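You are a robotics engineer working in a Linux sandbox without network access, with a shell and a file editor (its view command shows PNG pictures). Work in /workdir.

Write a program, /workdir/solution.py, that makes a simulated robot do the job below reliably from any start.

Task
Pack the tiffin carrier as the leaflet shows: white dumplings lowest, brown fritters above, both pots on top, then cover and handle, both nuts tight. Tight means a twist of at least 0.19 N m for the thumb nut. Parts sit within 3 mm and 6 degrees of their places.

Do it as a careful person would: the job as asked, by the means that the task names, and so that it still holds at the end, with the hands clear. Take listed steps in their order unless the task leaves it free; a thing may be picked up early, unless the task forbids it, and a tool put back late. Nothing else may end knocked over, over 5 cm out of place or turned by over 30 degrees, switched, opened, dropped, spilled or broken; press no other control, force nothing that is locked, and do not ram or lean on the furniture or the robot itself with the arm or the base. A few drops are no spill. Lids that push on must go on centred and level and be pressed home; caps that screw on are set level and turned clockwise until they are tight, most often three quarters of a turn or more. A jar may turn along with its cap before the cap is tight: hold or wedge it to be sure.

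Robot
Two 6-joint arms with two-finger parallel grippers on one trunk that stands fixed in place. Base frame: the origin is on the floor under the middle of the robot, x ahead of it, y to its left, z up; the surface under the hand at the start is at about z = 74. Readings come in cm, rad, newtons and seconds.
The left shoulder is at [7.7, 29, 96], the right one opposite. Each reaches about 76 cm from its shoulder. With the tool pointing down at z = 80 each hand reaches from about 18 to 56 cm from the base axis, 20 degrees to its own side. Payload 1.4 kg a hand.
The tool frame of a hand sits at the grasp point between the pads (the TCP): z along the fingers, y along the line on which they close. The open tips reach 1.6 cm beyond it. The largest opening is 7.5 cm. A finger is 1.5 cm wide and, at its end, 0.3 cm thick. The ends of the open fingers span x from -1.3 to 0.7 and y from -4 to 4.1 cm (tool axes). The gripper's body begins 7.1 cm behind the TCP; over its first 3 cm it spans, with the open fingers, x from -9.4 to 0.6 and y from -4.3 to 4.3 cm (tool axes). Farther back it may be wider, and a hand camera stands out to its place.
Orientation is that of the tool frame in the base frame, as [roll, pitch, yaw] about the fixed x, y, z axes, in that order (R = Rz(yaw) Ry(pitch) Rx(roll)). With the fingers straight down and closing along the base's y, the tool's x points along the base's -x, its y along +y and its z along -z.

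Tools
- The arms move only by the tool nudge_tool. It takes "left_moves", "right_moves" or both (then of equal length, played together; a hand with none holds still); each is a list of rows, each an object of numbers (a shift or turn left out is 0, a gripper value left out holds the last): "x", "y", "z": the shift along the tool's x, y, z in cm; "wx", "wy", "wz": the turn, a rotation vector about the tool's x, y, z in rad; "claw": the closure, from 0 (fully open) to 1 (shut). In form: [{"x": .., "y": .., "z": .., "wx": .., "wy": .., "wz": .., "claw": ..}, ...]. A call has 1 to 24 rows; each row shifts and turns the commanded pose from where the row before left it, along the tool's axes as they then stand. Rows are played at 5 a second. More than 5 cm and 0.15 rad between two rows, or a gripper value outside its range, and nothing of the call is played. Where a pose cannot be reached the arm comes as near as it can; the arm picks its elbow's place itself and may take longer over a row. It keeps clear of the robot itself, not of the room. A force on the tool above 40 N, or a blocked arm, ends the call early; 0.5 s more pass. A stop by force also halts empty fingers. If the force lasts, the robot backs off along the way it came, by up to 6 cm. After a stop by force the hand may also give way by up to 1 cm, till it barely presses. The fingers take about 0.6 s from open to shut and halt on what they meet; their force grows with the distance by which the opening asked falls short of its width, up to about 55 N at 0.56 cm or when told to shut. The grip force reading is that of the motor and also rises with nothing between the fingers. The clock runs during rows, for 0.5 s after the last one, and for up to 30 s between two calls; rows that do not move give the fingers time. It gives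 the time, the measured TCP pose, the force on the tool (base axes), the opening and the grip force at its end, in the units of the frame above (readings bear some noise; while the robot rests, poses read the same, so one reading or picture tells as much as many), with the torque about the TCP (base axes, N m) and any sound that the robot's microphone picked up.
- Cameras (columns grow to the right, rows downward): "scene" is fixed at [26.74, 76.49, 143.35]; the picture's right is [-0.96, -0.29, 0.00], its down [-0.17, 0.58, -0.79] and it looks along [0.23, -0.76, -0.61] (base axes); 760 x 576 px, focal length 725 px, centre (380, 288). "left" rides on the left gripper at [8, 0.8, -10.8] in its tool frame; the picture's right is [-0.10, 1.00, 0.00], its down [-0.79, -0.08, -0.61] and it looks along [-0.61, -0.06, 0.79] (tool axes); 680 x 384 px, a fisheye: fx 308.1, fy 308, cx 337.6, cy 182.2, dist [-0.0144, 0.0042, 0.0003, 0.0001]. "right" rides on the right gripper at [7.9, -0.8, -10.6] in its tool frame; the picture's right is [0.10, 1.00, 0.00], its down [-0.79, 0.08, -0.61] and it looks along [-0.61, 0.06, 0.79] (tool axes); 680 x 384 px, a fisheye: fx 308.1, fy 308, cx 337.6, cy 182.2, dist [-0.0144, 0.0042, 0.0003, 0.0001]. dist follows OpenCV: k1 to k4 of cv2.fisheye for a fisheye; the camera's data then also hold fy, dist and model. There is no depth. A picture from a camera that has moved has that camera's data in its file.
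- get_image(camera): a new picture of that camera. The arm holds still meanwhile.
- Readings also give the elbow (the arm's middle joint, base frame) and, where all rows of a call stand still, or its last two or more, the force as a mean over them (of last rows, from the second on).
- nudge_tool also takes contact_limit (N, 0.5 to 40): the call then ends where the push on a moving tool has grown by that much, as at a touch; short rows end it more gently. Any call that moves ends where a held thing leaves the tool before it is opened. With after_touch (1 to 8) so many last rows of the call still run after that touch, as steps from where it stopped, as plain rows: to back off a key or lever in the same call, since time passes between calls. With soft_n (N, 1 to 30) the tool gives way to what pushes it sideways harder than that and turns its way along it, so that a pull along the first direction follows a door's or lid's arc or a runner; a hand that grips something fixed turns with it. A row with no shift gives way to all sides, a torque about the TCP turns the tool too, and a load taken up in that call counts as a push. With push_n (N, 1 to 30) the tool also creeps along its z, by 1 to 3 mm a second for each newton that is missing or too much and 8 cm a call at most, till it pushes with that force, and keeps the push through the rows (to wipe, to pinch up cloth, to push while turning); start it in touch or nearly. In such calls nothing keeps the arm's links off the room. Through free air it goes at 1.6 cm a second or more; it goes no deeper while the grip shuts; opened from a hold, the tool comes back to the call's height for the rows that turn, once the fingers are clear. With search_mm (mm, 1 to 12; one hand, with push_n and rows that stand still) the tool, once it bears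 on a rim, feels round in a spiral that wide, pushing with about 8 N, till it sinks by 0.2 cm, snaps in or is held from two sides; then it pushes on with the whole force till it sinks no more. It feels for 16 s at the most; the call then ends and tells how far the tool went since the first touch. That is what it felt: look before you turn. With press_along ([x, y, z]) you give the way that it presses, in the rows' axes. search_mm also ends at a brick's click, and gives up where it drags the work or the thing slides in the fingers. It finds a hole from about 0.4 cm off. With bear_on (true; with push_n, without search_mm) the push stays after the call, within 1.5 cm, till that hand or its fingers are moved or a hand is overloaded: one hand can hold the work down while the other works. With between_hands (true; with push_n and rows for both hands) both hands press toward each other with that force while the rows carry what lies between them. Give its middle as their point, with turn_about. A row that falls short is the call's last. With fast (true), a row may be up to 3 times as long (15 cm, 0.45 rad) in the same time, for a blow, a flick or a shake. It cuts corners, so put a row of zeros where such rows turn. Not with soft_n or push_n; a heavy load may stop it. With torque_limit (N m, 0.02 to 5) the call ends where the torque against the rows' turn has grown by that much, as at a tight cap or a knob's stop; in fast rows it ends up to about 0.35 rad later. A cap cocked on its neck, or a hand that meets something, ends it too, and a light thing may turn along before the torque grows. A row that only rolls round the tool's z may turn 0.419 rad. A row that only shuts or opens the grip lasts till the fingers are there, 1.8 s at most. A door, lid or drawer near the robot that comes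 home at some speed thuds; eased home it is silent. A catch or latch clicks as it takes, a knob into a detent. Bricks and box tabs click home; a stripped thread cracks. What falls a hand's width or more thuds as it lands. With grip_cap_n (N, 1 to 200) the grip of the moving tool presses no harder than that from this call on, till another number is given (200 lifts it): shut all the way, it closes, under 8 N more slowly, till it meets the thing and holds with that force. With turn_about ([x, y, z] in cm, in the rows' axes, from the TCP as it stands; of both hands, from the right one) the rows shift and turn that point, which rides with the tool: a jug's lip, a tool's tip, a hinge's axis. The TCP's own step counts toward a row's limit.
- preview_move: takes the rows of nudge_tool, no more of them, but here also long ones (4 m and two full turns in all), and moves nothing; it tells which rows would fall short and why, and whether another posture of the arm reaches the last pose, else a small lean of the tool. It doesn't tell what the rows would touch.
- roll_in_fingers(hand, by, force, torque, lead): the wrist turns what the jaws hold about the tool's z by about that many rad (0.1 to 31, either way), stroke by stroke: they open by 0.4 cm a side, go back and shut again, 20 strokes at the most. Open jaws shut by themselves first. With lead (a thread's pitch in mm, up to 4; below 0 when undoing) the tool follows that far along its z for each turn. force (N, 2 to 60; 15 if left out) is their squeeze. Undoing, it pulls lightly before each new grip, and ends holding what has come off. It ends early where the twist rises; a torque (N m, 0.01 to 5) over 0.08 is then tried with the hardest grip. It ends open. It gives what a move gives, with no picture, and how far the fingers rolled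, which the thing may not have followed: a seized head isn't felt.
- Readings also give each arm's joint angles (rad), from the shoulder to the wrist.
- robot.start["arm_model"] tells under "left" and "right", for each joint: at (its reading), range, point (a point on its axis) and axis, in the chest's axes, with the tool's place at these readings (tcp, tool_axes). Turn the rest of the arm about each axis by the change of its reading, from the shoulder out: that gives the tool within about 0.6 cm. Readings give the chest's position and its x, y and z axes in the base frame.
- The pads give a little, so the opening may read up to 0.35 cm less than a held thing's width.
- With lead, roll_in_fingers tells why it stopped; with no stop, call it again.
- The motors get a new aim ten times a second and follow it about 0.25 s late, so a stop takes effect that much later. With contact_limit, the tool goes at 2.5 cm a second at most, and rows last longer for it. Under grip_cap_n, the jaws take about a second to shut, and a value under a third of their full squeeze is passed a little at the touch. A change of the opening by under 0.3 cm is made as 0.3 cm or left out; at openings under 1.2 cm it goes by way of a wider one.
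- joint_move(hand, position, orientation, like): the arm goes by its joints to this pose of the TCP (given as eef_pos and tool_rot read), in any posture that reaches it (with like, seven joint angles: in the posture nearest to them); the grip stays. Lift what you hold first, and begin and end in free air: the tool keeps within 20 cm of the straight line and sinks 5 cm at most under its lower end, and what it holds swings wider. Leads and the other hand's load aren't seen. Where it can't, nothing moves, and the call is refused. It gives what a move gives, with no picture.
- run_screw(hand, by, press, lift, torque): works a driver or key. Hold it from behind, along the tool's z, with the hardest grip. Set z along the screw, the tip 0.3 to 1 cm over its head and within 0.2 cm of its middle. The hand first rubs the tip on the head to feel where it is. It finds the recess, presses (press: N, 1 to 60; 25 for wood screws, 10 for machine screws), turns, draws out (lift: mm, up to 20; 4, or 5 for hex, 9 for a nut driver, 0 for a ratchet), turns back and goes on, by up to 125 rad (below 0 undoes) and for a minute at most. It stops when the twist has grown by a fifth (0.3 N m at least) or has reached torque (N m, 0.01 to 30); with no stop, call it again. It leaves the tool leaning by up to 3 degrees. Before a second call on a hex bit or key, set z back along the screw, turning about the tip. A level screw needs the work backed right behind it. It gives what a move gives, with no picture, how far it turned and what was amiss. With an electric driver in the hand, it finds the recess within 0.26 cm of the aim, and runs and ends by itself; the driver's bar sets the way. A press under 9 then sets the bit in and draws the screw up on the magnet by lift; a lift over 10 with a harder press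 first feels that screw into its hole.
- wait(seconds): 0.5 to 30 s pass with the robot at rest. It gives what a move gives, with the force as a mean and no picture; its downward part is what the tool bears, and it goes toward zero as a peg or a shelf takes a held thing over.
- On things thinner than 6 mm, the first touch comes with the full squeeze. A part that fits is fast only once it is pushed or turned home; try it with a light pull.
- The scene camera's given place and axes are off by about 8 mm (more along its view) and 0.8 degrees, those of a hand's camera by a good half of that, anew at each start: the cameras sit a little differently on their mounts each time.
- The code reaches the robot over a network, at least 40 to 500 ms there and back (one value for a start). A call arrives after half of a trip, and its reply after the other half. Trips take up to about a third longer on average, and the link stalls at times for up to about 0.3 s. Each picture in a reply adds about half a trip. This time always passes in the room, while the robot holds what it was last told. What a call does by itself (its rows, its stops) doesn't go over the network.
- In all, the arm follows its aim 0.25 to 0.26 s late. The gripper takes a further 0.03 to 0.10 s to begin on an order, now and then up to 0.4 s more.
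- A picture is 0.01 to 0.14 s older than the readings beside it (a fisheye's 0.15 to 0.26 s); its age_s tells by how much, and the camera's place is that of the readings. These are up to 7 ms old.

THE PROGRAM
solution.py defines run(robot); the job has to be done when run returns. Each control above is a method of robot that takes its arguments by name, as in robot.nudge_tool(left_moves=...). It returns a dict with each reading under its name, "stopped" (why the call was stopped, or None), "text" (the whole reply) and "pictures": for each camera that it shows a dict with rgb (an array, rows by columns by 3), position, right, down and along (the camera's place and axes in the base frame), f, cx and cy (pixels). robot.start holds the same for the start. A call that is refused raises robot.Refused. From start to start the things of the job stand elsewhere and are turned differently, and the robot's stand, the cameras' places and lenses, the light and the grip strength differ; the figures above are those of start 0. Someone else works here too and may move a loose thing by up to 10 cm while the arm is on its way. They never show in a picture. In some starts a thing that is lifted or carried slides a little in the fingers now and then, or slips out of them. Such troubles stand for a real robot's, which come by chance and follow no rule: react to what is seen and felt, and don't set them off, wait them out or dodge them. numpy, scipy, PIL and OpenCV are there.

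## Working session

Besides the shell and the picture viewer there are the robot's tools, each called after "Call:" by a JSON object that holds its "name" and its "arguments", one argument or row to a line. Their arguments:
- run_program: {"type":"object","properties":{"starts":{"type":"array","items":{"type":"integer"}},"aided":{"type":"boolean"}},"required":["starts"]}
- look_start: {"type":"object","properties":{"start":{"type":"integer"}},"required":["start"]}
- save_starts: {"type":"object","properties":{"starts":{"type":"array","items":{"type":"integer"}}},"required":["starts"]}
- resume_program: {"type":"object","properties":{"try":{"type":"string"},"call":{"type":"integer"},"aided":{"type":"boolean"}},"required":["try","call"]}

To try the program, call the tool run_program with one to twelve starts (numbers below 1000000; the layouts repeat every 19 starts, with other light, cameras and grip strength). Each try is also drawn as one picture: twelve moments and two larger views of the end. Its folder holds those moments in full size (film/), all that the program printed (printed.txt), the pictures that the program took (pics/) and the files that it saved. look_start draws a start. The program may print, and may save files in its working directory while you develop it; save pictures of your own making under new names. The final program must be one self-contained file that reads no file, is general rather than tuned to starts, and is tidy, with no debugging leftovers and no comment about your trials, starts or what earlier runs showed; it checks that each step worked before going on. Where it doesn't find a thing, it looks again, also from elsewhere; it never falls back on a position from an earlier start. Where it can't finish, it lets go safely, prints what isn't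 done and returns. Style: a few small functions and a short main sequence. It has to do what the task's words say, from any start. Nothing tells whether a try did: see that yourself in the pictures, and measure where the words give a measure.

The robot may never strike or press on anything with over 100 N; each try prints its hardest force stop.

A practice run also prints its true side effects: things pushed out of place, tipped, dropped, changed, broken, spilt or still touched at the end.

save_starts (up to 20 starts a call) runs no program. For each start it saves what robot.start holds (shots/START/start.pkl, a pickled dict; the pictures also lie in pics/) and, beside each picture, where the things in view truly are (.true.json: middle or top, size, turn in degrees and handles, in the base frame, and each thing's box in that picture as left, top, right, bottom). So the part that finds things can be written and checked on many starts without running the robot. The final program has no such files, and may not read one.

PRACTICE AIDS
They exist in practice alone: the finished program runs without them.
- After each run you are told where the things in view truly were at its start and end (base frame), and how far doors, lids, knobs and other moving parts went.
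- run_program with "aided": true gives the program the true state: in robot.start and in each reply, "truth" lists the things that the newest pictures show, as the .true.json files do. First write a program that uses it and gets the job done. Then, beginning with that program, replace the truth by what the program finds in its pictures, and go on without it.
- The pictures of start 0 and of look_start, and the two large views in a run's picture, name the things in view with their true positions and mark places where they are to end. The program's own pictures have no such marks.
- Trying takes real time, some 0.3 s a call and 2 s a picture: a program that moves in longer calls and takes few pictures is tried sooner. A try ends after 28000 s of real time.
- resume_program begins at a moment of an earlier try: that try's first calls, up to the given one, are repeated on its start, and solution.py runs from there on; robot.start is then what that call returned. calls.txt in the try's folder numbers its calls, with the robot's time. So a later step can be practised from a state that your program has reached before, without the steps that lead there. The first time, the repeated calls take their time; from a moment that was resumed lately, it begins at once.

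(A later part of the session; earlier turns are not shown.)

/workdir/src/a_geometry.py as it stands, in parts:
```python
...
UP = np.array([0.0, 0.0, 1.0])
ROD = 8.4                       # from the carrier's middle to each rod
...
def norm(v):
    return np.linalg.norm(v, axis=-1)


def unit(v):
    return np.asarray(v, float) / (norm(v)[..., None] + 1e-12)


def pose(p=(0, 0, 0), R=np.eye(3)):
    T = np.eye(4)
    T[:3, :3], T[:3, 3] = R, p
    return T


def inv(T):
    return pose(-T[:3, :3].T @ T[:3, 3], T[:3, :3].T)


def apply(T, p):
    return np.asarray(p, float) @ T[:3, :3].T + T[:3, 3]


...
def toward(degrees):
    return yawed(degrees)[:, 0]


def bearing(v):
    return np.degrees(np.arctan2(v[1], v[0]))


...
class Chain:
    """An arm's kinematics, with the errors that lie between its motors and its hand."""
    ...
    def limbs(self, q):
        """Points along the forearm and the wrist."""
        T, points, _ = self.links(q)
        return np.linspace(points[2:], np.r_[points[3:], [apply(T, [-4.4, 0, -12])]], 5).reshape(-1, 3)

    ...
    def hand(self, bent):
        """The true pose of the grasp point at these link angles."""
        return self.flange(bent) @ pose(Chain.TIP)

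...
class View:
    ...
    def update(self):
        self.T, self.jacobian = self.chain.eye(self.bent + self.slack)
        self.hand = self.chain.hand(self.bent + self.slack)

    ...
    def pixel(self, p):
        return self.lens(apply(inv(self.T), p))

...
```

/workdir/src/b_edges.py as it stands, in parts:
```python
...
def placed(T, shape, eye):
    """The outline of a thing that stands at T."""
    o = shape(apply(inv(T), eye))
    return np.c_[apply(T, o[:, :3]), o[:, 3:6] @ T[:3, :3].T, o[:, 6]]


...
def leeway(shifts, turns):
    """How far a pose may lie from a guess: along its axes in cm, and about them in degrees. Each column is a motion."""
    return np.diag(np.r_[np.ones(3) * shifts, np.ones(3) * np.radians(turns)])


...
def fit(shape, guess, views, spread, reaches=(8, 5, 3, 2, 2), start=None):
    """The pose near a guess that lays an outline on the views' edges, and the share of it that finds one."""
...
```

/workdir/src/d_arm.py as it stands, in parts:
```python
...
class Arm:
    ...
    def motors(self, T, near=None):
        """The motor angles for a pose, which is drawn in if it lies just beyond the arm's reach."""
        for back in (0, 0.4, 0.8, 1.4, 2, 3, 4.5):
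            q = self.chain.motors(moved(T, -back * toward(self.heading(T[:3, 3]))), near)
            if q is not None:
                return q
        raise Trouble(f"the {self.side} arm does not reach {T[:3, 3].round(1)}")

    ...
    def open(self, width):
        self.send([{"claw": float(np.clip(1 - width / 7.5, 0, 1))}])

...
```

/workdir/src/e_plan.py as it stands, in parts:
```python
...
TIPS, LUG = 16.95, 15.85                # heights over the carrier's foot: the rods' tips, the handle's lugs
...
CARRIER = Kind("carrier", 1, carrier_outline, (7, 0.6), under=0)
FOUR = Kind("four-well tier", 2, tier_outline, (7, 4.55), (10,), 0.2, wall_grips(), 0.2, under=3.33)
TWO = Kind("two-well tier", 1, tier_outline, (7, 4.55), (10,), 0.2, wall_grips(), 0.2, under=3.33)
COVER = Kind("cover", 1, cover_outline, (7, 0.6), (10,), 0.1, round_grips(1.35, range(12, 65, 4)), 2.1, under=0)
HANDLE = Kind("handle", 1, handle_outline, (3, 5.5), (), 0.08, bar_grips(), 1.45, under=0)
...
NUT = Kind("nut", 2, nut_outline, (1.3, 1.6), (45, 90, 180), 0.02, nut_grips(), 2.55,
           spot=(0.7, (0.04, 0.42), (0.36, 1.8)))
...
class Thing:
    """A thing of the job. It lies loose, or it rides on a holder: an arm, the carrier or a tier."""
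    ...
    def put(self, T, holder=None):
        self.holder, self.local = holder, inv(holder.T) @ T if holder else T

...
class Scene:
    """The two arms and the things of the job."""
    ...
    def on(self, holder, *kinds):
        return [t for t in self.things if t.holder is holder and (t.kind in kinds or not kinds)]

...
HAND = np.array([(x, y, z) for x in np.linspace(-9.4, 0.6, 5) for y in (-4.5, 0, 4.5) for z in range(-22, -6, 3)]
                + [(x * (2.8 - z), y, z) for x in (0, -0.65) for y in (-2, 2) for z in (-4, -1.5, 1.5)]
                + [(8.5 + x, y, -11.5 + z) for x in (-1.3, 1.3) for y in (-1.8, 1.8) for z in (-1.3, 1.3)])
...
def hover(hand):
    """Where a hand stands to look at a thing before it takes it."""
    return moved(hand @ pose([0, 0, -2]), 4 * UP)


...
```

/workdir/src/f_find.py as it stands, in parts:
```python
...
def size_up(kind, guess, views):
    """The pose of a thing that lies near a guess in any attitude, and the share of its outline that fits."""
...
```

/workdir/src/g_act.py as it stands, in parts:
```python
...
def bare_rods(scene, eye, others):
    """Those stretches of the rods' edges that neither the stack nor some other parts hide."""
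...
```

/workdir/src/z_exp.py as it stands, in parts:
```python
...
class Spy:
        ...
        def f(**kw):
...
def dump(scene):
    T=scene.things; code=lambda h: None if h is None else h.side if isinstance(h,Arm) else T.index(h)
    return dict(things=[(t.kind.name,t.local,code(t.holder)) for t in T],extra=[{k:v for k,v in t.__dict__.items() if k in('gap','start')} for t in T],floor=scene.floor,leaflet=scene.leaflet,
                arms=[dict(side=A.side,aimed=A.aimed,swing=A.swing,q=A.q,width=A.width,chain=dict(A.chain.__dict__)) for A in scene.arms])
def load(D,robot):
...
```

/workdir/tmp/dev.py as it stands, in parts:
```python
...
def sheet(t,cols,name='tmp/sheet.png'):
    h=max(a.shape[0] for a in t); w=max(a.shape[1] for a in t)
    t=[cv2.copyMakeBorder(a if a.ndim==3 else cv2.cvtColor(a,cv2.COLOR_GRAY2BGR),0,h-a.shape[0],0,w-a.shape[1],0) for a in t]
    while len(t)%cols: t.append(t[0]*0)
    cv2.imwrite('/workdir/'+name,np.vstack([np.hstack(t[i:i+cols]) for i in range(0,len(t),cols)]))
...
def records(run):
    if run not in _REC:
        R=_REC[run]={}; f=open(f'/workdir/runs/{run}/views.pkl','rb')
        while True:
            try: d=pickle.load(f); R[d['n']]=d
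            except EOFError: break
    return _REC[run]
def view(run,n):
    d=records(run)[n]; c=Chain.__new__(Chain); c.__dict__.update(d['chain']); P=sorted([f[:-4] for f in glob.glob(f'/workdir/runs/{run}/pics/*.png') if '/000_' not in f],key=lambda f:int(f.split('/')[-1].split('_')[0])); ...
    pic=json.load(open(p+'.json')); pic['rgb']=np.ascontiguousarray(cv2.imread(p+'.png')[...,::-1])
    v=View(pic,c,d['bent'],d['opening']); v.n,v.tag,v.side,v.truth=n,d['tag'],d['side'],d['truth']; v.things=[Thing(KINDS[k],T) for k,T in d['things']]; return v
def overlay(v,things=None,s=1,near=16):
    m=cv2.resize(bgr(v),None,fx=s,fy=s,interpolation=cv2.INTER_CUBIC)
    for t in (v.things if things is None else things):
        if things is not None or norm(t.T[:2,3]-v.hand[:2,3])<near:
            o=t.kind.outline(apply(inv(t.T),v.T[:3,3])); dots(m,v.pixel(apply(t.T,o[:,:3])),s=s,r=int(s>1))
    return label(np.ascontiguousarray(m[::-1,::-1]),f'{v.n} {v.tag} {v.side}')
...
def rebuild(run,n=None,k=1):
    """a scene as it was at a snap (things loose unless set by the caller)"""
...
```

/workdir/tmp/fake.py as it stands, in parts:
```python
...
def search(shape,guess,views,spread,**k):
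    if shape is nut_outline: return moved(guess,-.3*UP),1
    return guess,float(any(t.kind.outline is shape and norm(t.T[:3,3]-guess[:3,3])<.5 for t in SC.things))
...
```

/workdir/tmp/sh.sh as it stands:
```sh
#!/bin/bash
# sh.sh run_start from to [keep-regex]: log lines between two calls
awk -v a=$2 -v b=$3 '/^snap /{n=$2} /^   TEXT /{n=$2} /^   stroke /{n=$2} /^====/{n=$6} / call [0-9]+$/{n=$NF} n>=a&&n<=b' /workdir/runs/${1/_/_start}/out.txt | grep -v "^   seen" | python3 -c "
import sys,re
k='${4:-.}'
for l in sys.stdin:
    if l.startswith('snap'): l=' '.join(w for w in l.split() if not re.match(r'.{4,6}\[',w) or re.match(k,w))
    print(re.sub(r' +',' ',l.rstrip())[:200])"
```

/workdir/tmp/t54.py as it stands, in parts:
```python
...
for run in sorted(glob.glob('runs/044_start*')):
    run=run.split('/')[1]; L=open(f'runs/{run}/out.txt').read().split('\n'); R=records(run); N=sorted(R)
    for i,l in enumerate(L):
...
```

```bash
cd /workdir; sed -n '1052,1053p' runs/050_start37/calls.txt | cut -c1-300; cat > tmp/t78.py <<'E'
exec(open('/workdir/tmp/dev.py').read())
run='050_start37'
R=records(run)
for n,side,g in ((1050,'right',(36,52)),(1132,'left',(41,50)),(1222,'right',(35,50)),(1300,'left',(46,48)),(1376,'right',(36,49)),(1542,'right',(35,48))):
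    sc=rebuild(run,n,9); nut=min(sc.on(None,NUT),key=lambda t:t.T[0,3]); 
    import re
    T=nut.T
    v=view(run,n); first=view(run,max(k for k in R if k<n)); T,sh=size_up(NUT,pose(nut.middle-.8*UP),[first,v])
    H=T@NUT.grips[g]; A=getattr(sc,side)
    for name,h in (('grip',H),('hover',hover(H))):
        P=apply(h,HAND); q=A.chain.motors(h)
        L=A.chain.limbs(q) if q is not None else P
        print(n,side,name,h[:3,3],'z',h[:3,2],'x',h[:3,0],'minx hand',P[P[:,0].argmin()],'limb',L[L[:,0].argmin()],'cam',apply(h,[8,0,-11]),'wrist',apply(h,[-4.4,0,-16.5]), None if q is None else np.degrees(q).round())
# all poses at which pictures were taken: the least x of hand points
for r in sorted(glob.glob('runs/050_*')):
    out=[]
    for n,d in records(r[5:]).items():
        c=Chain.__new__(Chain); c.__dict__.update(d['chain']); h=c.hand(d['bent']); P=apply(h,HAND); out.append((P[:,0].min(),n,d['tag'],d['side'],P[P[:,0].argmin()],apply(h,[-4.4,0,-16.5])))
    print(r,*min(out,key=lambda o:o[0])[1:])
E
python3 tmp/t78.py
```

```text
1052 1732.2 s nudge_tool
1053 1733.8 s wait
1050 right grip [26.93 10.57 76.23] z [ 0.4   0.12 -0.91] x [0.91 0.06 0.41] minx hand [ 9.03 11.84 92.67] limb [ 10.62 -10.48 115.25] cam [29.75  9.72 89.5 ] wrist [16.26  8.33 89.37] [  77.   43.  106.   13.  110. -108.]
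1050 right hover [26.13 10.33 82.04] z [ 0.4   0.12 -0.91] x [0.91 0.06 0.41] minx hand [ 8.22 11.6  98.48] limb [  9.62 -13.46 117.77] cam [28.95  9.48 95.32] wrist [15.45  8.09 95.18] [  78.   34.  105.   23.  111. -107.]
1132 left grip [26.82 10.55 76.02] z [ 0.52  0.08 -0.85] x [0.83 0.2  0.53] minx hand [ 6.6  11.3  89.56] limb [ 12.26  16.34 118.94] cam [27.67 11.21 89.58] wrist [14.55  8.33 87.69] [  65.   30.  146.   -3.  122. -107.]
1132 left hover [25.77 10.38 81.72] z [ 0.52  0.08 -0.85] x [0.83 0.2  0.53] minx hand [ 5.56 11.14 95.26] limb [  9.23  22.13 121.57] cam [26.63 11.05 95.28] wrist [13.51  8.17 93.39] [  68.   14.  145.   14.  123. -104.]
1222 right grip [26.86 10.52 76.1 ] z [ 0.51  0.15 -0.85] x [ 0.86 -0.04  0.51] minx hand [ 7.36 12.03 90.6 ] limb [  9.94  -9.88 114.83] cam [28.12  8.55 89.5 ] wrist [14.66  8.21 87.82] [  79.   44.  108.    6.  117. -103.]
1222 right hover [25.84 10.22 81.79] z [ 0.51  0.15 -0.85] x [ 0.86 -0.04  0.51] minx hand [ 6.34 11.73 96.29] limb [  8.93 -13.03 117.57] cam [27.1   8.25 95.19] wrist [13.64  7.91 93.52] [  80.   35.  108.   16.  117. -101.]
1300 left grip [26.72 10.61 76.01] z [ 0.64  0.   -0.77] x [0.63 0.58 0.52] minx hand [ 4.75  8.81 86.36] limb [ 12.09  14.74 118.08] cam [24.7  15.21 88.66] wrist [13.41  8.03 86.4 ] [ 68.  33. 148. -17. 128. -84.]
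1300 left hover [25.44 10.61 81.55] z [ 0.64  0.   -0.77] x [0.63 0.58 0.52] minx hand [ 3.48  8.81 91.9 ] limb [  9.11  20.95 121.27] cam [23.42 15.2  94.19] wrist [12.13  8.03 91.94] [ 71.  17. 149.   1. 129. -81.]
1376 right grip [26.74 10.59 76.16] z [ 0.55  0.12 -0.83] x [0.82 0.1  0.56] minx hand [ 6.27 11.43 89.31] limb [  9.68  -9.6  114.6 ] cam [27.29 10.01 89.73] wrist [14.07  8.14 87.34] [  80.   45.  108.    7.  120. -110.]
1376 right hover [25.64 10.34 81.81] z [ 0.55  0.12 -0.83] x [0.82 0.1  0.56] minx hand [ 5.17 11.19 94.97] limb [  8.68 -12.7  117.36] cam [26.19  9.76 95.39] wrist [12.97  7.9  93.  ] [  81.   36.  108.   17.  120. -108.]
1542 right grip [26.7  10.45 75.99] z [ 0.6   0.16 -0.79] x [ 0.8  -0.05  0.6 ] minx hand [ 5.81 11.87 88.42] limb [  9.36  -9.21 114.26] cam [26.55  8.26 89.41] wrist [13.33  8.04 86.35] [  81.   46.  110.    1.  123. -102.]
1542 right hover [25.5  10.13 81.56] z [ 0.6   0.16 -0.79] x [ 0.8  -0.05  0.6 ] minx hand [ 4.62 11.55 93.99] limb [  8.35 -12.42 117.19] cam [25.35  7.93 94.99] wrist [12.14  7.72 91.92] [  82.   37.  111.   11.  124. -100.]
runs/050_start19 1015 tour left [ 16.96  26.63 110.25] [ 31.32  26.35 116.44]
runs/050_start20 799 tour left [ 17.03  26.48 110.24] [ 31.38  26.17 116.44]
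runs/050_start21 544 tour left [ 17.01  26.5  110.23] [ 31.37  26.19 116.42]
runs/050_start23 124 pick right [ 15.98  15.98 103.01] [ 23.    20.88 101.52]
runs/050_start24 64 tour left [ 17.21  26.55 110.19] [ 31.54  26.23 116.44]
runs/050_start25 616 tour left [ 17.    26.55 110.27] [ 31.35  26.2  116.47]
runs/050_start26 768 tour left [ 16.96  26.61 110.26] [ 31.33  26.29 116.43]
runs/050_start32 1048 tour left [ 16.96  26.54 110.14] [ 31.3   26.23 116.38]
runs/050_start33 64 tour left [ 17.09  26.55 110.3 ] [ 31.46  26.25 116.47]
runs/050_start34 62 tour left [ 16.94  26.63 110.27] [ 31.26  26.32 116.54]
runs/050_start36 10 tour right [ 17.08 -35.47 110.14] [ 31.18 -38.12 116.38]
runs/050_start37 730 tour left [ 16.94  26.47 110.27] [ 31.28  26.19 116.51]
```

View /workdir/start0/pics/000_scene.png

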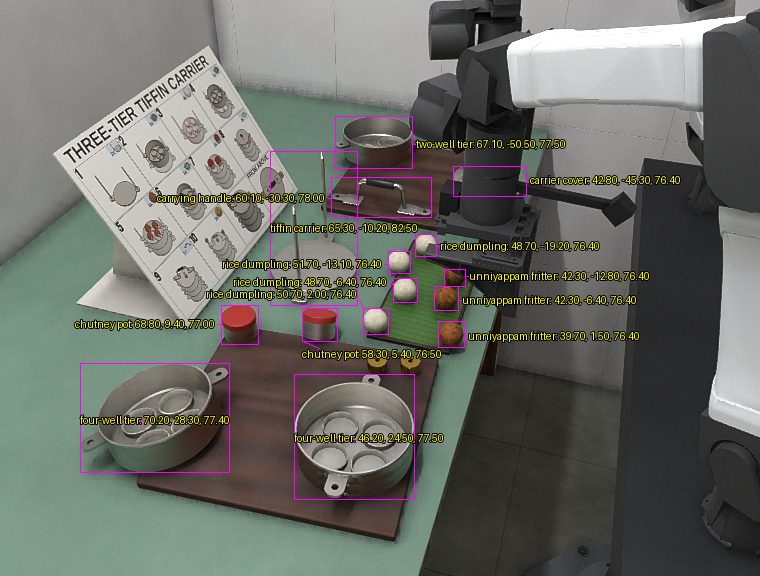

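```bash
cd /workdir; cat tmp/t77.py; sed -n 1,216p src/b_edges.py | awk '/^def (leeway|hinge|search|trace|fit|nut_outline|rods_outline|handle_outline|placed|in_sight|by_lugs|score|agree)/{p=1} /^def /{if($0!~/^def (leeway|hinge|search|trace|fit|nut_outline|rods_outline|handle_outline|placed|in_sight|by_lugs|score|agree)/)p=0} p'; grep -n "^def " src/b_edges.py
```

```text
exec(open('/workdir/tmp/dev.py').read())
t=[]
for run,n in (('050_start19',1354),('050_start19',1640),('050_start19',2030),('050_start32',913),('050_start32',1225),('050_start32',1415)):
    v=view(run,n); im=overlay(v); t.append(cv2.resize(im[100:340,130:550],None,fx=1.6,fy=1.6,interpolation=cv2.INTER_CUBIC))
cv2.imwrite('tmp/sheet.png',np.vstack([np.hstack(t[k:k+2]) for k in (0,2,4)])[...,::-1])
def placed(T, shape, eye):
    """The outline of a thing that stands at T."""
    o = shape(apply(inv(T), eye))
    return np.c_[apply(T, o[:, :3]), o[:, 3:6] @ T[:3, :3].T, o[:, 6]]


def in_sight(points, eye, r, low, high, hollow=False):
    """Which points a cylinder round the z axis does not hide; one may look into a hollow one from above."""
    d = eye - points
    a, b, c = (d[:, :2] ** 2).sum(1), (points[:, :2] * d[:, :2]).sum(1), (points[:, :2] ** 2).sum(1) - r * r
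    root = np.sqrt(np.maximum(b * b - a * c, 0))
    t = np.clip(np.array([-b - root, -b + root]) / a, 0, 1)
    z = (points[:, 2] + t * d[:, 2])[int(hollow):]
    return (t[0] == t[1]) | (z.max(0) < low) | (z.min(0) > high)


def rods_outline(eye):
    return np.concatenate([flanks([x, 0, low], [x, 0, high], r, eye, n)
                           for x in (ROD, -ROD) for low, high, r, n in ((1, 15.6, 0.26, 36), (15.8, 16.7, 0.2, 4))])


def handle_outline(eye):
    def feet(z):
        corners = [(6.8, 1.15), (6.8, 1.6), (3.6, 1.6), (3.6, -1.6), (6.8, -1.6), (6.8, -1.15)]
        return both(np.concatenate([stroke([*a, z], [*b, z], n) for a, b, n in zip(corners, corners[1:], (2, 5, 6, 5, 2))]))
    bow = [(4.57, 0.6), (4.38, 2.1), (4.19, 3.6), (3.93, 4.46), (3.1, 4.74)]
    bows = [flanks([s * a, 0, b], [s * c, 0, d], 0.38, eye, 3) for (a, b), (c, d) in zip(bow, bow[1:]) for s in (1, -1)]
    end = ring(0.74, 2.6 * np.sign(eye[0]), (BAR[2], 0), 12)[:, [2, 1, 0, 5, 4, 3, 6]]
    o = np.concatenate([eyelets(0.46, 0, eye), feet(0.41), facing(feet(0), eye), *bows])
    o = o[in_sight(np.roll(o[:, :3] - BAR, -1, 1), np.roll(eye - BAR, -1), 0.8, -2.6, 2.6)]
    return np.r_[o, end, flanks(BAR - [2.6, 0, 0], BAR + [2.6, 0, 0], 0.775, eye, 10)]


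def nut_outline(eye):
    hole = ring(0.27, 1.61 if eye[2] > 0 else 0, n=8)
    return np.r_[drum(1.29, 0.46, 1.6, eye), past(np.r_[drum(0.72, 0, 0.44, eye, 16), hole], eye, 1.29, 0.46, 1.6)]


def trace(shape, T, view, reach):
    """Offsets of the edges near an outline at T, their strengths, and how they follow the pose."""
    o = shape(apply(inv(T), view.T[:3, 3]))
    if not len(o):
        return np.zeros(0), np.zeros(0), np.zeros((0, 6))
    points = apply(T, o[:, :3])
    at, normal, offset, strength = edges(view, points, o[:, 3:6] @ T[:3, :3].T, o[:, 6], reach)
    slope = np.stack([((view.pixel(points + 1e-3 * e) - at) * normal).sum(1) / 1e-3 for e in T[:3, :3].T], 1)
    shown = sample(view.mask, at[None])[0] == 1
    return offset[shown], strength[shown], np.c_[slope, np.cross(o[:, :3], slope)][shown]


def leeway(shifts, turns):
    """How far a pose may lie from a guess: along its axes in cm, and about them in degrees. Each column is a motion."""
    return np.diag(np.r_[np.ones(3) * shifts, np.ones(3) * np.radians(turns)])


def hinge(point, axis, degrees):
    """The motion of turning about an axis through a point."""
    return np.radians(degrees) * np.r_[np.cross(point, axis), axis]


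def fit(shape, guess, views, spread, reaches=(8, 5, 3, 2, 2), start=None):
    """The pose near a guess that lays an outline on the views' edges, and the share of it that finds one."""
    T, prior = guess if start is None else start, np.linalg.inv(spread @ spread.T)
    for reach in reaches:
        offset, strength, J = map(np.concatenate, zip(*(trace(shape, T, view, reach) for view in views)))
        x, away = np.zeros(6), twist(inv(guess) @ T)
        for _ in range(6):
            weight = np.clip(strength / 4 - 0.3, 0, 1) / (1 + ((offset - J @ x) / (0.3 * reach)) ** 2) * 4 / reach ** 2
            x = np.linalg.solve(J.T @ (J * weight[:, None]) + prior, J.T @ (weight * offset) - prior @ away)
        T = T @ step(x)
    return T, ((abs(offset - J @ x) < 1) & (strength > 2.5)).sum() / max(len(offset), 20)


def search(shape, guess, views, spread, enough=0.75, tries=16, reaches=(12, 8, 5, 3, 2, 2)):
    """The best of fits from several starts: far round the guess, and close round the best so far."""
    found, dice = fit(shape, guess, views, spread, reaches), np.random.default_rng(0)
    for k in range(1, tries):
        if found[1] > enough:
            break
        away = spread @ dice.normal(size=spread.shape[1])
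        start = found[0] @ step(0.4 * away) if k % 3 == 0 else guess @ step(away)
        found = max(found, fit(shape, guess, views, spread, reaches[2 * (k % 3 != 1):], start), key=lambda f: f[1])
    return found


def by_lugs(shape, T, views, span):
    """Turns a round part by up to so many degrees, to where its lugs fit best."""
    def ends(eye):
        o = shape(eye)
        return o[norm(o[:, :2]) > 7.3]

    turns = {a: fit(ends, T @ pose(R=yawed(a)), views, leeway(0.04, (0.2, 0.2, 1)), (5, 3, 2))[0]
             for a in range(-span, span + 1, 2)}
    turn = max(turns, key=lambda a: support(ends, turns[a], views) - 0.05 * abs(a) / span)
    return fit(shape, turns[turn], views, leeway(0.1, 1), (3, 2, 2))
6:def ring(r, z, at=(0, 0), n=48, arc=(0, 360), sign=0):
12:def stroke(a, b, n=4, sign=0):
17:def facing(outline, eye, slope=0.0):
23:def flanks(a, b, r, eye, n=4, sign=0):
32:def placed(T, shape, eye):
38:def both(outline):
43:def in_sight(points, eye, r, low, high, hollow=False):
53:def past(outline, eye, *cylinder):
57:def lugs(z, half=1.1, end=9.52, corner=1.0):
64:def eyelets(top, low, eye):
68:def clipped(outline):
73:def tier_outline(eye):
78:def rods_outline(eye):
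83:def carrier_outline(eye):
87:def cover_outline(eye):
92:def handle_outline(eye):
104:def drum(r, low, high, eye, n=32):
110:def pot_outline(eye):
114:def nut_outline(eye):
119:def ball_outline(eye):
129:def sample(image, pixel):
134:def edges(view, points, tangents, signs, reach):
154:def trace(shape, T, view, reach):
166:def leeway(shifts, turns):
171:def hinge(point, axis, degrees):
176:def fit(shape, guess, views, spread, reaches=(8, 5, 3, 2, 2), start=None):
189:def search(shape, guess, views, spread, enough=0.75, tries=16, reaches=(12, 8, 5, 3, 2, 2)):
201:def support(shape, T, views):
207:def by_lugs(shape, T, views, span):
```

```bash
cd /workdir; bash tmp/sh.sh 050_19 1330 1480 'nut|thum|carr|tiff' | cut -c1-170 | head -70
```

```text
snap 1335 2008.7 check_hold r [ 65.1 -19.1 93.7] 2.55 carrer[65.4,-10.2,89.8]y97t0 carrle[65.2,-10.3,92.2]y97t0
 hold nut 2.55 [ 65.09 -19.06 91.97] 3.5 by [-0.54 -0.27 0.04 -1.46 3.04 0.02] 0.84
 stack by [ 0.18 -0.09 0.02 -0. 0.02 -0.45] 0.72 -83.0
 rods by [-0. -0.01 -0. -0. 0. -0. ] 0.45 13 -83.0
 nut at [-0.31 0.3 -0.16] lag [-0.1 -0.1 0.2 0.4 0.7 -0.3]
 ray [ 0.46 0.88 -0.12] -12.978955140316996 59.021044859683
 nut at [-0.2 0.15 -0.46] lag [-0.2 -0.1 -0.2 0.1 0.1 -0.1]
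 nut at [-0.2 0.15 -0.46] lag [-0.2 -0.1 -0.2 0.1 0.1 -0.1]
 stroke 1348 [ 65.1 -18.39 90.52] 72.2 False F [-4.4, -2.1, -0.7] M [0.05, -0.15, 0.09] g 55.5 2.55 [ 0.1 0.7 -0.1 2.9 0.6 -0.1]
 pull 1.81 [0.94 0.22 1.81] [ 0.1 -0.8 0. -1. 0.4 0.1]
snap 1354 2038.9 check_hold r [ 65.3 -18.8 94. ] 2.55 carrer[65.4,-10.2,89.8]y97t0 carrle[65.2,-10.3,92.2]y97t0
 hold nut 2.55 [ 65.35 -18.73 92.28] 0.4 by [-0.04 -0.02 -0.01 -0.39 0.02 0. ] 0.84
 stack by [ 0.23 -0.14 0.09 0. 0.02 -0.2 ] 0.71 -83.2
 rods by [ 0.01 0. -0. -0. 0. 0. ] 0.3 8 -83.2
 nut at [-0.34 0.19 -0.02] lag [ 0.1 0.2 0.4 -0.3 0.1 0. ]
 ray [ 0.47 0.88 -0.06] -12.978955140316996 59.021044859683
 nut at [-0.04 0.02 0.11] lag [ 0.1 0.2 0.4 -0.2 0.2 -0. ]
 nut at [-0.04 0.02 0.07] lag [ 0.1 0.7 -1.1 1.3 0.1 -0.5]
 nut at [ 0. -0.01 0.04] lag [-0. 0.5 1. -0.4 0.5 -0.1]
 nut at [ 0.03 0.05 -0.03] lag [-0.1 0.7 0.1 0.6 0.7 -0.1]
 nut at [ 0.03 0.15 -0.33] lag [-0.1 -0.4 0.6 -0.4 0.2 -0.2]
 nut at [ 0.03 0.15 -0.33] lag [-0.1 -0.4 0.6 -0.4 0.2 -0.2]
 stroke 1379 [ 65.21 -18.61 90.67] 72.4 False F [-4.6, -1.9, -0.9] M [0.0, -0.12, 0.07] g 54.5 2.55 [-0.1 0.7 0.1 2.1 0.6 0.1]
 pull 1.87 [1.05 0.22 1.87] [ 0.1 -0.8 -0.1 -0.4 0.3 0.1]
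snap 1384 2091.6 check_hold r [ 65.1 -18.7 94.1] 2.55 carrer[65.4,-10.2,89.8]y97t0 carrle[65.2,-10.3,92.2]y97t0
 hold nut 2.55 [ 65.17 -18.67 92.4 ] 0.2 by [-0.04 -0.03 -0.01 -0.01 0.06 0. ] 0.81
 stack by [ 0.08 -0.05 0.06 0. 0.03 0.04] 0.71 -83.2
 rods by [ 0.01 0.01 0. -0. 0. 0. ] 0.2 8 -83.2
 nut at [-0.37 0.25 -0.02] lag [ 0. 0.2 0.5 -0.1 0.5 0.2]
 ray [ 0.47 0.88 -0.06] -12.978955140316996 59.021044859683
 nut at [0.02 0.07 0.04] lag [ 0. -0.3 0.9 -0.4 0.4 0.1]
 nut at [-0.04 0.05 0.08] lag [ 0.1 0.4 -0.7 1. 0.3 -0.3]
 nut at [ 0.01 -0.03 0.03] lag [-0.1 0.7 0.5 -0. 0.6 -0.1]
 nut at [ 0.14 -0.09 0.13] lag [-0. 0.6 0.3 0.8 1. -0.5]
 nut at [ 0.13 0.18 -0.33] lag [0.2 0.1 0.6 0.3 0.6 0.1]
 nut at [ 0.13 0.18 -0.33] lag [0.2 0.1 0.6 0.3 0.6 0.1]
 stroke 1404 [ 65.29 -18.62 90.65] 72.1 False F [-2.1, -0.8, 0.2] M [0.03, -0.05, 0.1] g 55.5 2.55 [ 0.1 1.1 -0.6 2.5 0.8 0.2]
 pull 1.79 [0.89 0.17 1.79] [ 0.1 -0.7 -0.2 -0.9 0.2 0. ]
 from place_nut/start_nut call 1406
Trouble with the first nut: the nut does not go onto its rod.
snap 1420 2160.3 check_hold r [41.8 21.8 80.4] 2.55
 hold nut 2.55 [41.76 21.77 78.68] 0.4 by [-0.06 -0.04 0. 0.11 -0.16 -0. ] 0.84
```

```bash
cd /workdir; cat > tmp/t79.py <<'E'
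exec(open('/workdir/tmp/dev.py').read())
import re
class Sc: pass
for run in sorted(os.path.basename(r) for r in glob.glob('runs/050_*')):
    L=open(f'runs/{run}/out.txt').read().split('\n'); R=records(run)
    for i,l in enumerate(L):
        if l.startswith('snap') and 'check_hold' in l and 'hold nut' in L[i+1] and 'stack by' in L[i+2]:
            n=int(l.split()[1]); v=view(run,n)
            j=i+1; dabs=[]; pull=None
            while not L[j].startswith(('snap','Trouble')):
                if 'nut at' in L[j]: dabs.append(np.array(re.findall(r'-?\d+\.\d*',L[j].split('lag')[0]),float))
                if 'pull' in L[j]: pull=float(L[j].split()[1])
                j+=1
            car=[t for t in v.things if t.kind is CARRIER][0]; top=[t for t in v.things if t.kind is HANDLE][0]
            nut=min((t for t in v.things if t.kind is NUT),key=lambda t:norm(t.T[:3,3]-v.hand[:3,3]))
            nut.T[:3,3]=np.array(re.findall(r'-?\d+\.\d*',L[i+1].split('[')[1].split(']')[0]),float)
            ray=unit(nut.T[:3,3]-v.T[:3,3]); hz=toward(bearing(ray))
            sc=Scene.__new__(Scene); sc.carrier=car; sc.things=v.things
            for t in v.things:
                if t.kind in(FOUR,TWO,COVER,HANDLE): t.put(t.T,car)
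            x=np.sign(apply(inv(car.T),nut.T[:3,3])[0])*ROD
            shape=lambda eye: np.r_[bare_rods(sc, eye, []), placed(inv(car.T) @ top.T, top.kind.outline, eye)]
            res=[]
            for sp in (leeway((.25,.25,.15),(.05,.05,.6)),leeway((.8,.8,.5),(.05,.05,2)),leeway((.8,.8,.5),(1,1,2))):
                T,sh=search(shape,car.T,[v],sp,.7,15); T,sh=fit(shape,car.T,[v],sp,(2,2,2,2,2),T)
                res.append(f'{(apply(T,[x,0,TIPS])-apply(car.T,[x,0,TIPS]))@hz:5.2f}({sh:.2f})')
            T,sh=fit(nut_outline,nut.T,[v],leeway(1,6),(4,3,2,2,2,2))
            tr=[t for t in v.truth if 'nut' in t['name'] and 'chut' not in t['name']]
            print(run[4:],n,v.side[0],'rayz %.2f'%ray[2],'stack',*res,'nut %.2f(%.2f)'%((T[:3,3]-nut.T[:3,3])@hz,sh),'local',(inv(v.hand)@nut.T)[:3,3],'| first %.2f'%dabs[0][2],'last %.2f %.2f'%(dabs[-1]@hz,dabs[-1][2]),len(dabs),'pull',pull,[t['centre'] for t in tr if t['centre'][2]>88])
E
python3 tmp/t79.py
```

```text
start19 1335 r rayz -0.12 stack -0.24(0.72) -0.29(0.72) -0.25(0.72) nut 0.86(0.74) local [ 1.36 -0.02  0.98] | first -0.16 last 0.04 -0.46 3 pull 1.81 []
start19 1354 r rayz -0.07 stack -0.30(0.70) -0.35(0.70) -0.28(0.73) nut -0.01(0.87) local [ 1.4  -0.03  0.95] | first -0.02 last 0.15 -0.33 7 pull 1.87 []
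start19 1384 r rayz -0.06 stack -0.10(0.69) -0.11(0.69)  0.02(0.71) nut 0.78(0.75) local [ 1.43 -0.04  0.91] | first -0.02 last 0.22 -0.33 7 pull 1.79 []
start19 1619 r rayz -0.12 stack -0.29(0.68) -0.33(0.70) -0.19(0.69) nut 0.67(0.75) local [ 1.61 -0.03  0.96] | first -0.18 last 0.05 -0.43 3 pull 1.82 []
start19 1640 r rayz -0.06 stack -0.30(0.71) -0.32(0.71) -0.23(0.71) nut 0.77(0.76) local [ 1.64 -0.04  0.93] | first -0.32 last 0.57 -0.19 15 pull None []
start19 1697 r rayz -0.06 stack -0.20(0.65) -0.27(0.66) -0.90(0.54) nut 0.71(0.73) local [ 1.65 -0.05  0.91] | first -0.01 last 0.25 -0.48 7 pull 1.94 []
start19 1836 r rayz -0.18 stack -0.21(0.76) -0.23(0.74) -0.16(0.75) nut 0.01(0.70) local [1.24 0.02 1.56] | first -0.22 last 0.42 -0.45 11 pull 1.91 []
start19 1885 r rayz -0.12 stack -0.34(0.73) -0.40(0.74) -0.27(0.76) nut 0.08(0.79) local [ 1.27 -0.    1.57] | first -0.10 last -0.38 -0.41 9 pull 0.29 []
start19 1977 r rayz -0.05 stack -0.27(0.72) -0.24(0.70) -0.23(0.71) nut 0.39(0.67) local [ 1.79 -0.03  1.21] | first 0.00 last 0.44 -0.52 11 pull 2.68 [[64.8, -1.3, 93.2]]
start19 2030 r rayz -0.13 stack -0.02(0.80) -0.01(0.78)  0.00(0.80) nut 0.64(0.74) local [ 1.8  -0.03  1.19] | first -0.14 last 0.21 -0.39 3 pull 1.94 [[64.7, -1.6, 92.4]]
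start19 2054 r rayz -0.12 stack -0.17(0.79) -0.18(0.78) -0.15(0.80) nut 0.73(0.68) local [ 1.81 -0.03  1.19] | first -0.09 last 0.23 -0.40 3 pull 2.14 [[65.0, -1.5, 92.4]]
start19 2184 l rayz -0.03 stack -0.22(0.71) -0.22(0.70) -0.22(0.70) nut 0.19(0.73) local [ 0.99 -0.07  1.82] | first 0.01 last 0.33 -0.55 7 pull 0.21 [[64.1, -1.8, 93.0]]
start20 1209 r rayz -0.04 stack  0.05(0.67)  0.09(0.66) -0.11(0.67) nut 0.01(0.77) local [ 0.77 -0.05  1.95] | first 0.05 last 0.36 -0.53 11 pull 0.16 []
start20 1382 r rayz -0.12 stack -0.06(0.73) -0.06(0.73) -0.05(0.75) nut -0.07(0.77) local [ 1.02 -0.03  1.49] | first -0.10 last -0.21 -0.43 5 pull 0.2 [[60.9, -10.2, 93.3]]
start23 899 r rayz -0.44 stack -0.10(0.76) -0.14(0.76) -0.09(0.78) nut -0.03(0.82) local [ 0.71 -0.01  1.74] | first 0.02 last -0.05 -0.56 3 pull 0.08 []
start23 964 r rayz -0.39 stack  0.00(0.75)  0.00(0.75) -0.02(0.76) nut -0.07(0.82) local [0.89 0.   1.74] | first 0.02 last -0.07 -0.51 3 pull 0.12 [[50.7, -6.7, 93.1]]
start24 878 r rayz -0.47 stack -0.10(0.62) -0.21(0.62) -0.20(0.66) nut -0.12(0.82) local [0.95 0.01 1.9 ] | first -0.02 last -0.15 -0.53 5 pull 0.13 []
start24 955 l rayz -0.11 stack -0.01(0.76) -0.01(0.76) -0.02(0.77) nut -0.15(0.78) local [ 1.11 -0.05  1.59] | first -0.04 last 0.02 -0.58 5 pull 0.11 []
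start26 1054 r rayz -0.45 stack -0.04(0.63) -0.12(0.65) -0.02(0.64) nut -0.07(0.84) local [ 0.72 -0.02  1.7 ] | first -0.01 last -0.06 -0.54 3 pull 0.17 []
start26 1122 l rayz -0.27 stack  0.06(0.69)  0.06(0.69)  0.08(0.67) nut 0.08(0.80) local [ 1.   -0.05  1.81] | first 0.02 last 0.01 -0.54 3 pull 0.16 [[51.8, -4.9, 92.7]]
start32 791 r rayz -0.45 stack -0.08(0.67) -0.19(0.66) -0.07(0.66) nut -0.05(0.87) local [0.7  0.01 1.89] | first -0.08 last -0.16 -0.51 3 pull 0.14 []
start32 859 l rayz 0.03 stack  0.00(0.63)  0.00(0.63) -0.02(0.63) nut -0.20(0.72) local [1.58 0.01 0.81] | first -0.02 last 0.26 -0.60 11 pull 1.1 []
start32 913 l rayz 0.03 stack -0.16(0.62) -0.21(0.62) -0.19(0.63) nut -0.14(0.61) local [1.63 0.03 0.74] | first -0.15 last 0.37 -0.39 7 pull 1.17 []
start32 947 l rayz 0.00 stack  0.01(0.65) -0.01(0.66)  0.00(0.66) nut -0.02(0.67) local [1.65 0.02 0.72] | first -0.20 last 0.26 -0.53 11 pull 1.22 []
start32 1198 r rayz -0.03 stack -0.02(0.79) -0.02(0.79) -0.07(0.78) nut 0.42(0.76) local [0.25 0.15 2.12] | first 0.19 last -0.25 -0.37 5 pull 1.26 []
start32 1225 r rayz -0.08 stack  0.12(0.76)  0.12(0.76)  0.09(0.78) nut 0.47(0.78) local [0.2  0.14 2.17] | first 0.19 last -0.18 -0.38 3 pull 1.18 []
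start32 1245 r rayz -0.09 stack  0.09(0.75)  0.09(0.75)  0.03(0.77) nut 0.37(0.79) local [0.18 0.15 2.21] | first -0.25 last -0.57 -0.36 13 pull 1.0 []
start32 1415 l rayz -0.28 stack -0.02(0.71) -0.03(0.73) -0.03(0.72) nut 0.03(0.79) local [ 1.17 -0.06  1.74] | first -0.06 last -0.05 -0.49 3 pull 0.15 []
start33 910 r rayz -0.48 stack  0.00(0.63) -0.01(0.62) -0.04(0.67) nut -0.03(0.84) local [ 0.73 -0.05  1.85] | first -0.00 last -0.03 -0.51 3 pull 0.19 []
start33 974 l rayz -0.12 stack  0.01(0.58)  0.02(0.59) -0.10(0.62) nut -0.01(0.72) local [ 1.29 -0.02  1.47] | first -0.09 last -0.22 -0.57 5 pull 1.72 []
start33 1003 l rayz -0.10 stack -0.26(0.60) -0.27(0.60) -0.32(0.61) nut -0.03(0.83) local [ 1.32 -0.02  1.44] | first -0.14 last -0.03 -0.42 3 pull 0.18 []
start34 839 r rayz -0.50 stack  0.33(0.64)  0.36(0.66)  0.21(0.67) nut 0.06(0.87) local [0.81 0.01 2.11] | first 0.20 last 0.07 -0.48 3 pull 0.13 []
start34 909 l rayz -0.25 stack -0.11(0.57) -0.14(0.61)  0.23(0.80) nut 0.00(0.80) local [ 1.38 -0.    1.98] | first -0.21 last -0.07 -0.55 3 pull 0.06 [[55.1, -2.8, 93.0]]
start36 815 r rayz -0.32 stack -0.14(0.77) -0.16(0.77) -0.18(0.78) nut -0.01(0.85) local [0.82 0.   1.78] | first -0.02 last -0.07 -0.60 3 pull 0.13 []
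start36 881 l rayz -0.27 stack -0.04(0.73) -0.04(0.73) -0.07(0.73) nut 0.07(0.79) local [ 0.94 -0.    1.68] | first 0.07 last 0.10 -0.61 3 pull 0.21 []
```

```bash
cd /workdir; cat > tmp/t80.py <<'E'
exec(open('/workdir/tmp/dev.py').read())
import re
t=[]
for run,n in (('050_start19',1335),('050_start32',913),('050_start32',1198)):
    L=open(f'runs/{run}/out.txt').read().split('\n'); i=[k for k,l in enumerate(L) if l.startswith(f'snap {n} ')][0]
    v=view(run,n); nut=min((t for t in v.things if t.kind is NUT),key=lambda t:norm(t.T[:3,3]-v.hand[:3,3]))
    before=Thing(NUT,nut.T.copy()); before.T[:3,3]=before.T[:3,3]
    T,sh=search(nut_outline,nut.T,[v],np.c_[leeway(.4,5)],.8,24)
    nut.T[:3,3]=np.array(re.findall(r'-?\d+\.\d*',L[i+1].split('[')[1].split(']')[0]),float)
    print(L[i+1],(inv(v.hand)@before.T)[:3,3],(inv(v.hand)@nut.T)[:3,3])
    c=v.pixel(nut.middle); c=(np.array([680,384])-1-c).astype(int); s=5
    for th in ([],[nut],[before]):
        im=overlay(v,th,s=s); t.append(im[(c[1]-38)*s:(c[1]+38)*s,(c[0]-50)*s:(c[0]+50)*s])
sheet(t,3)
E
python3 tmp/t80.py; sed -n 104,152p src/b_edges.py
```

```text
   hold nut 2.55 [ 65.09 -19.06  91.97] 3.5 by [-0.54 -0.27  0.04 -1.46  3.04  0.02] 0.84 [ 1.05 -0.01  1.5 ] [ 1.36 -0.02  0.98]
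   hold nut 2.52 [54.08  1.49 91.74] 0.7 by [-0.    0.08 -0.   -0.66 -0.16 -0.01] 0.67 [1.58 0.01 0.81] [1.63 0.03 0.74]
   hold nut 2.52 [53.79  1.66 92.37] 2.0 by [ 0.01  0.1   0.03  1.75 -0.5   0.02] 0.77 [0.33 0.13 2.05] [0.25 0.15 2.12]
def drum(r, low, high, eye, n=32):
    ends = [ring(r, z, n=n) if open_to_view else facing(ring(r, z, n=n), eye)
            for z, open_to_view in ((high, eye[2] > high), (low, eye[2] < low))]
    return np.concatenate(ends + [flanks([0, 0, low], [0, 0, high], r, eye, 2)])


def pot_outline(eye):
    return np.r_[drum(2.44, 2.7, 3.57, eye), facing(ring(2.35, 0.1, n=16), eye), flanks([0, 0, 0.2], [0, 0, 2.4], 2.35, eye)]


def nut_outline(eye):
    hole = ring(0.27, 1.61 if eye[2] > 0 else 0, n=8)
    return np.r_[drum(1.29, 0.46, 1.6, eye), past(np.r_[drum(0.72, 0, 0.44, eye, 16), hole], eye, 1.29, 0.46, 1.6)]


def ball_outline(eye):
    sight = eye - [0, 0, 1.65]
    slant = 1.77 / norm(sight)
    R = Rotation.align_vectors([sight], [UP])[0].as_matrix()
    o = ring(1.77 * np.sqrt(1 - slant ** 2), 1.77 * slant, n=40)
    return np.c_[o[:, :3] @ R.T + [0, 0, 1.65], o[:, 3:6] @ R.T, o[:, 6]]


# ---------------------------------------------------------------- fitting outlines to edges

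def sample(image, pixel):
    flat = pixel.reshape(-1, pixel.shape[-2], 2).astype(np.float32)
    return cv2.remap(image, flat, None, cv2.INTER_LINEAR).reshape(pixel.shape[:-1] + image.shape[2:])


def edges(view, points, tangents, signs, reach):
    """For points of an outline: pixel, normal, offset of the best edge along it, and its strength.

    A sign of +1 asks for an edge that is brighter on the outline's left side, seen from the camera."""
    at = view.pixel(points)
    along = unit(view.pixel(points + 0.01 * tangents) - at)
    normal = np.c_[along[:, 1], -along[:, 0]]
    steps = np.arange(-reach - 1, reach + 1.01, 0.5)
    line = at[:, None] + steps[:, None] * normal[:, None]
    profile = sum(sample(view.tones, line + k * along[:, None]) for k in (-1, 0, 1)) / 3
    slope = profile[:, 2:] - profile[:, :-2]
    power = np.where(signs[:, None] == 0, norm(slope), np.maximum(0, slope[..., 0] * signs[:, None]))
    middle, offsets = power[:, 1:-1], steps[2:-2]
    peaks = (middle >= power[:, :-2]) & (middle >= power[:, 2:])
    best = (peaks * np.sqrt(middle) * np.exp(-(offsets / reach) ** 2)).argmax(1)
    a, b, c = (power[np.arange(len(at)), best + k] for k in (0, 1, 2))
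    offset = offsets[best] + 0.5 * np.clip((a - c) / (2 * (a - 2 * b + c) - 1e-6), -0.5, 0.5)
    return at, normal, offset, b * peaks[np.arange(len(at)), best]
```

View /workdir/tmp/sheet.png

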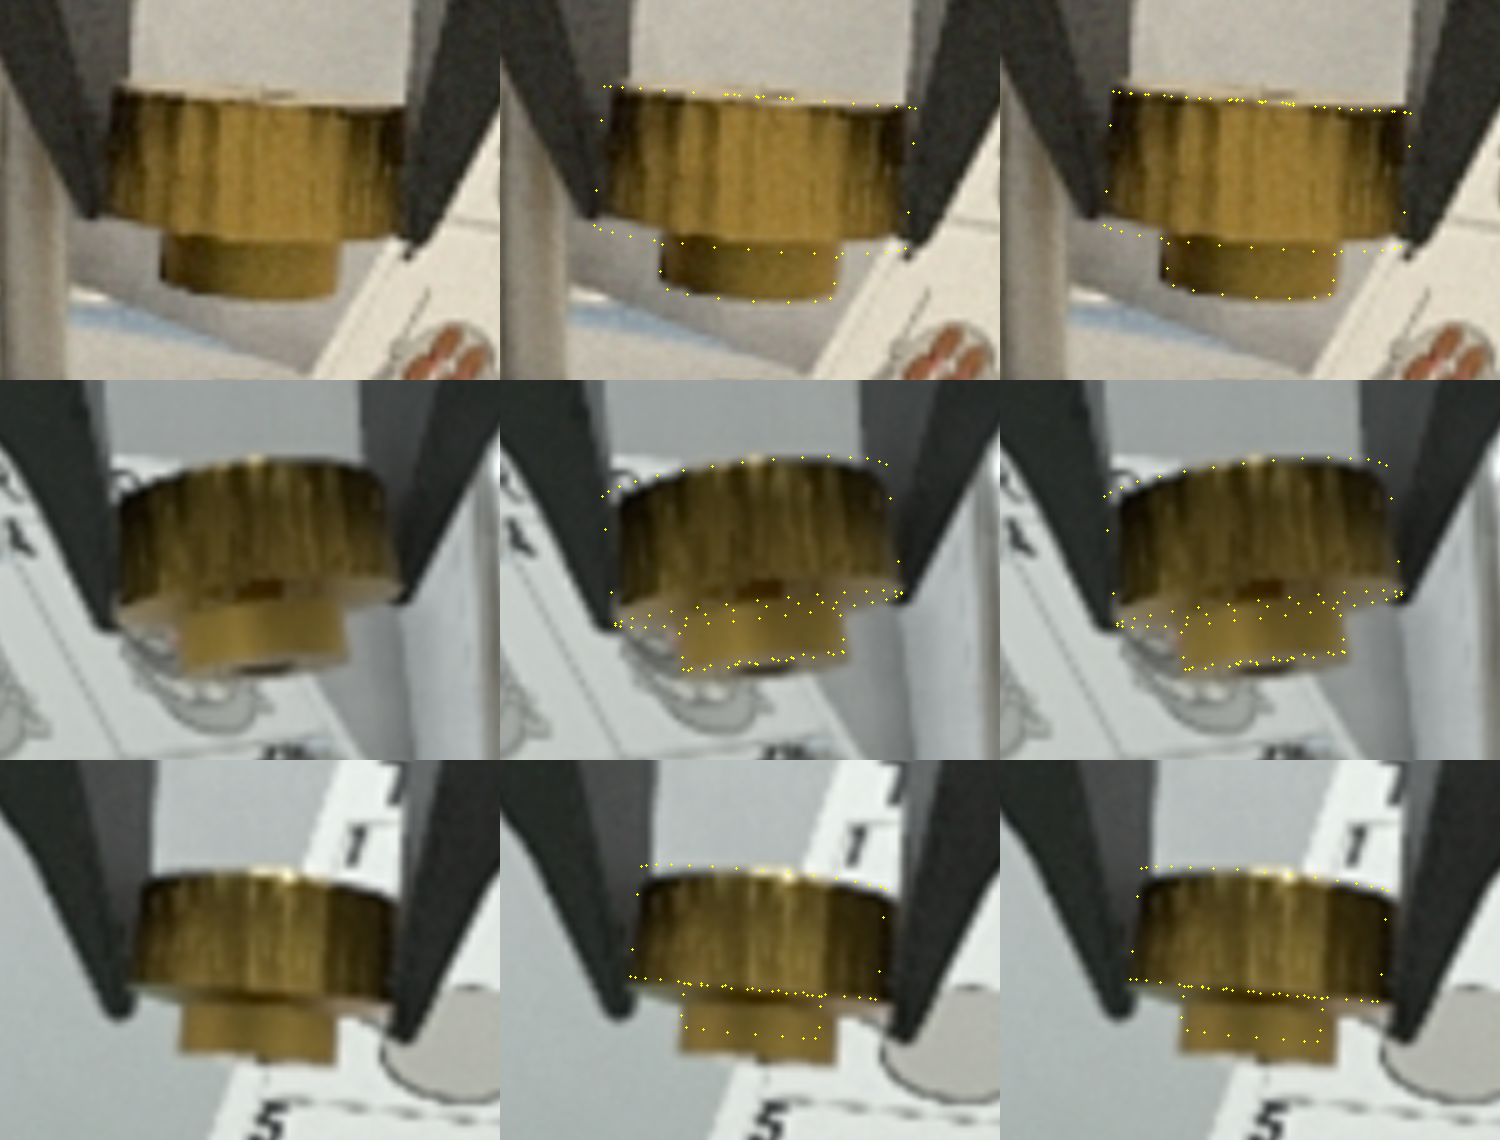

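```bash
cd /workdir; sed -n 1,31p src/b_edges.py; sed -n 53,56p src/b_edges.py; python3 - <<'E'
import json
for c in ('scene','left','right'):
    for t in json.load(open(f'/workdir/shots/0/pics/000_{c}.true.json'))['things']:
        if 'nut' in t['name'] and 'chut' not in t['name']: print(t)
E
cat > tmp/t81.py <<'E'
exec(open('/workdir/tmp/dev.py').read())
import re
D=[]
for run in sorted(os.path.basename(r) for r in glob.glob('runs/050_*')+glob.glob('runs/048_*')):
    L=open(f'runs/{run}/out.txt').read().split('\n'); R=records(run)
    for i,l in enumerate(L):
        if l.startswith('snap') and 'check_hold' in l and 'hold nut' in L[i+1]:
            n=int(l.split()[1]); v=view(run,n)
            nut=min((t for t in v.things if t.kind is NUT),key=lambda t:norm(t.T[:3,3]-v.hand[:3,3]))
            first=not any('check_hold' in m for m in L[i-1:i-12:-1] if m.startswith('snap') and m==[x for x in L[:i] if x.startswith('snap')][-1])
            D.append(dict(run=run,n=n,first=first,rod='stack by' in L[i+2],guess=nut.T,v=v.__dict__|dict(chain=v.chain.__dict__,things=None,tones=None,mask=None)))
pickle.dump(D,open('tmp/nutholds.pkl','wb')); print(len(D),sum(d['first'] for d in D))
E
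python3 tmp/t81.py
```

```text
# ---------------------------------------------------------------- outlines of the things
# An outline has one row a point: place, tangent, and the sign of its edge (0: either way).

def ring(r, z, at=(0, 0), n=48, arc=(0, 360), sign=0):
    a = np.radians(arc[0] + (np.arange(n) + 0.5) / n * (arc[1] - arc[0]))
    out = np.c_[np.cos(a), np.sin(a), 0 * a]
    return np.c_[[*at, z] + r * out, np.cross(UP, out), np.full(n, sign)]


def stroke(a, b, n=4, sign=0):
    a, b = np.array(a, float), np.array(b, float)
    return np.c_[a + (np.arange(n)[:, None] + 0.5) / n * (b - a), np.tile(unit(b - a), (n, 1)), np.full(n, sign)]


def facing(outline, eye, slope=0.0):
    """The part of a level outline whose outer side, rising inward by a slope, is turned to the eye."""
    normal = np.cross(outline[:, 3:6], UP) + slope * UP
    return outline[(normal * unit(eye - outline[:, :3])).sum(1) > 0.05]


def flanks(a, b, r, eye, n=4, sign=0):
    """The two edges of a round bar."""
    lines = np.r_[stroke(a, b, n, sign), stroke(b, a, n, sign)]
    sight = np.cross(lines[:, 3:6], eye - lines[:, :3])
    slant = np.minimum(r / norm(sight), 1)[:, None]
    lines[:, :3] += r * (np.sqrt(1 - slant ** 2) * unit(sight) + slant * unit(np.cross(sight, lines[:, 3:6])))
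    return lines


def past(outline, eye, *cylinder):
    return outline[in_sight(outline[:, :3], eye, *cylinder)]


75 41
```

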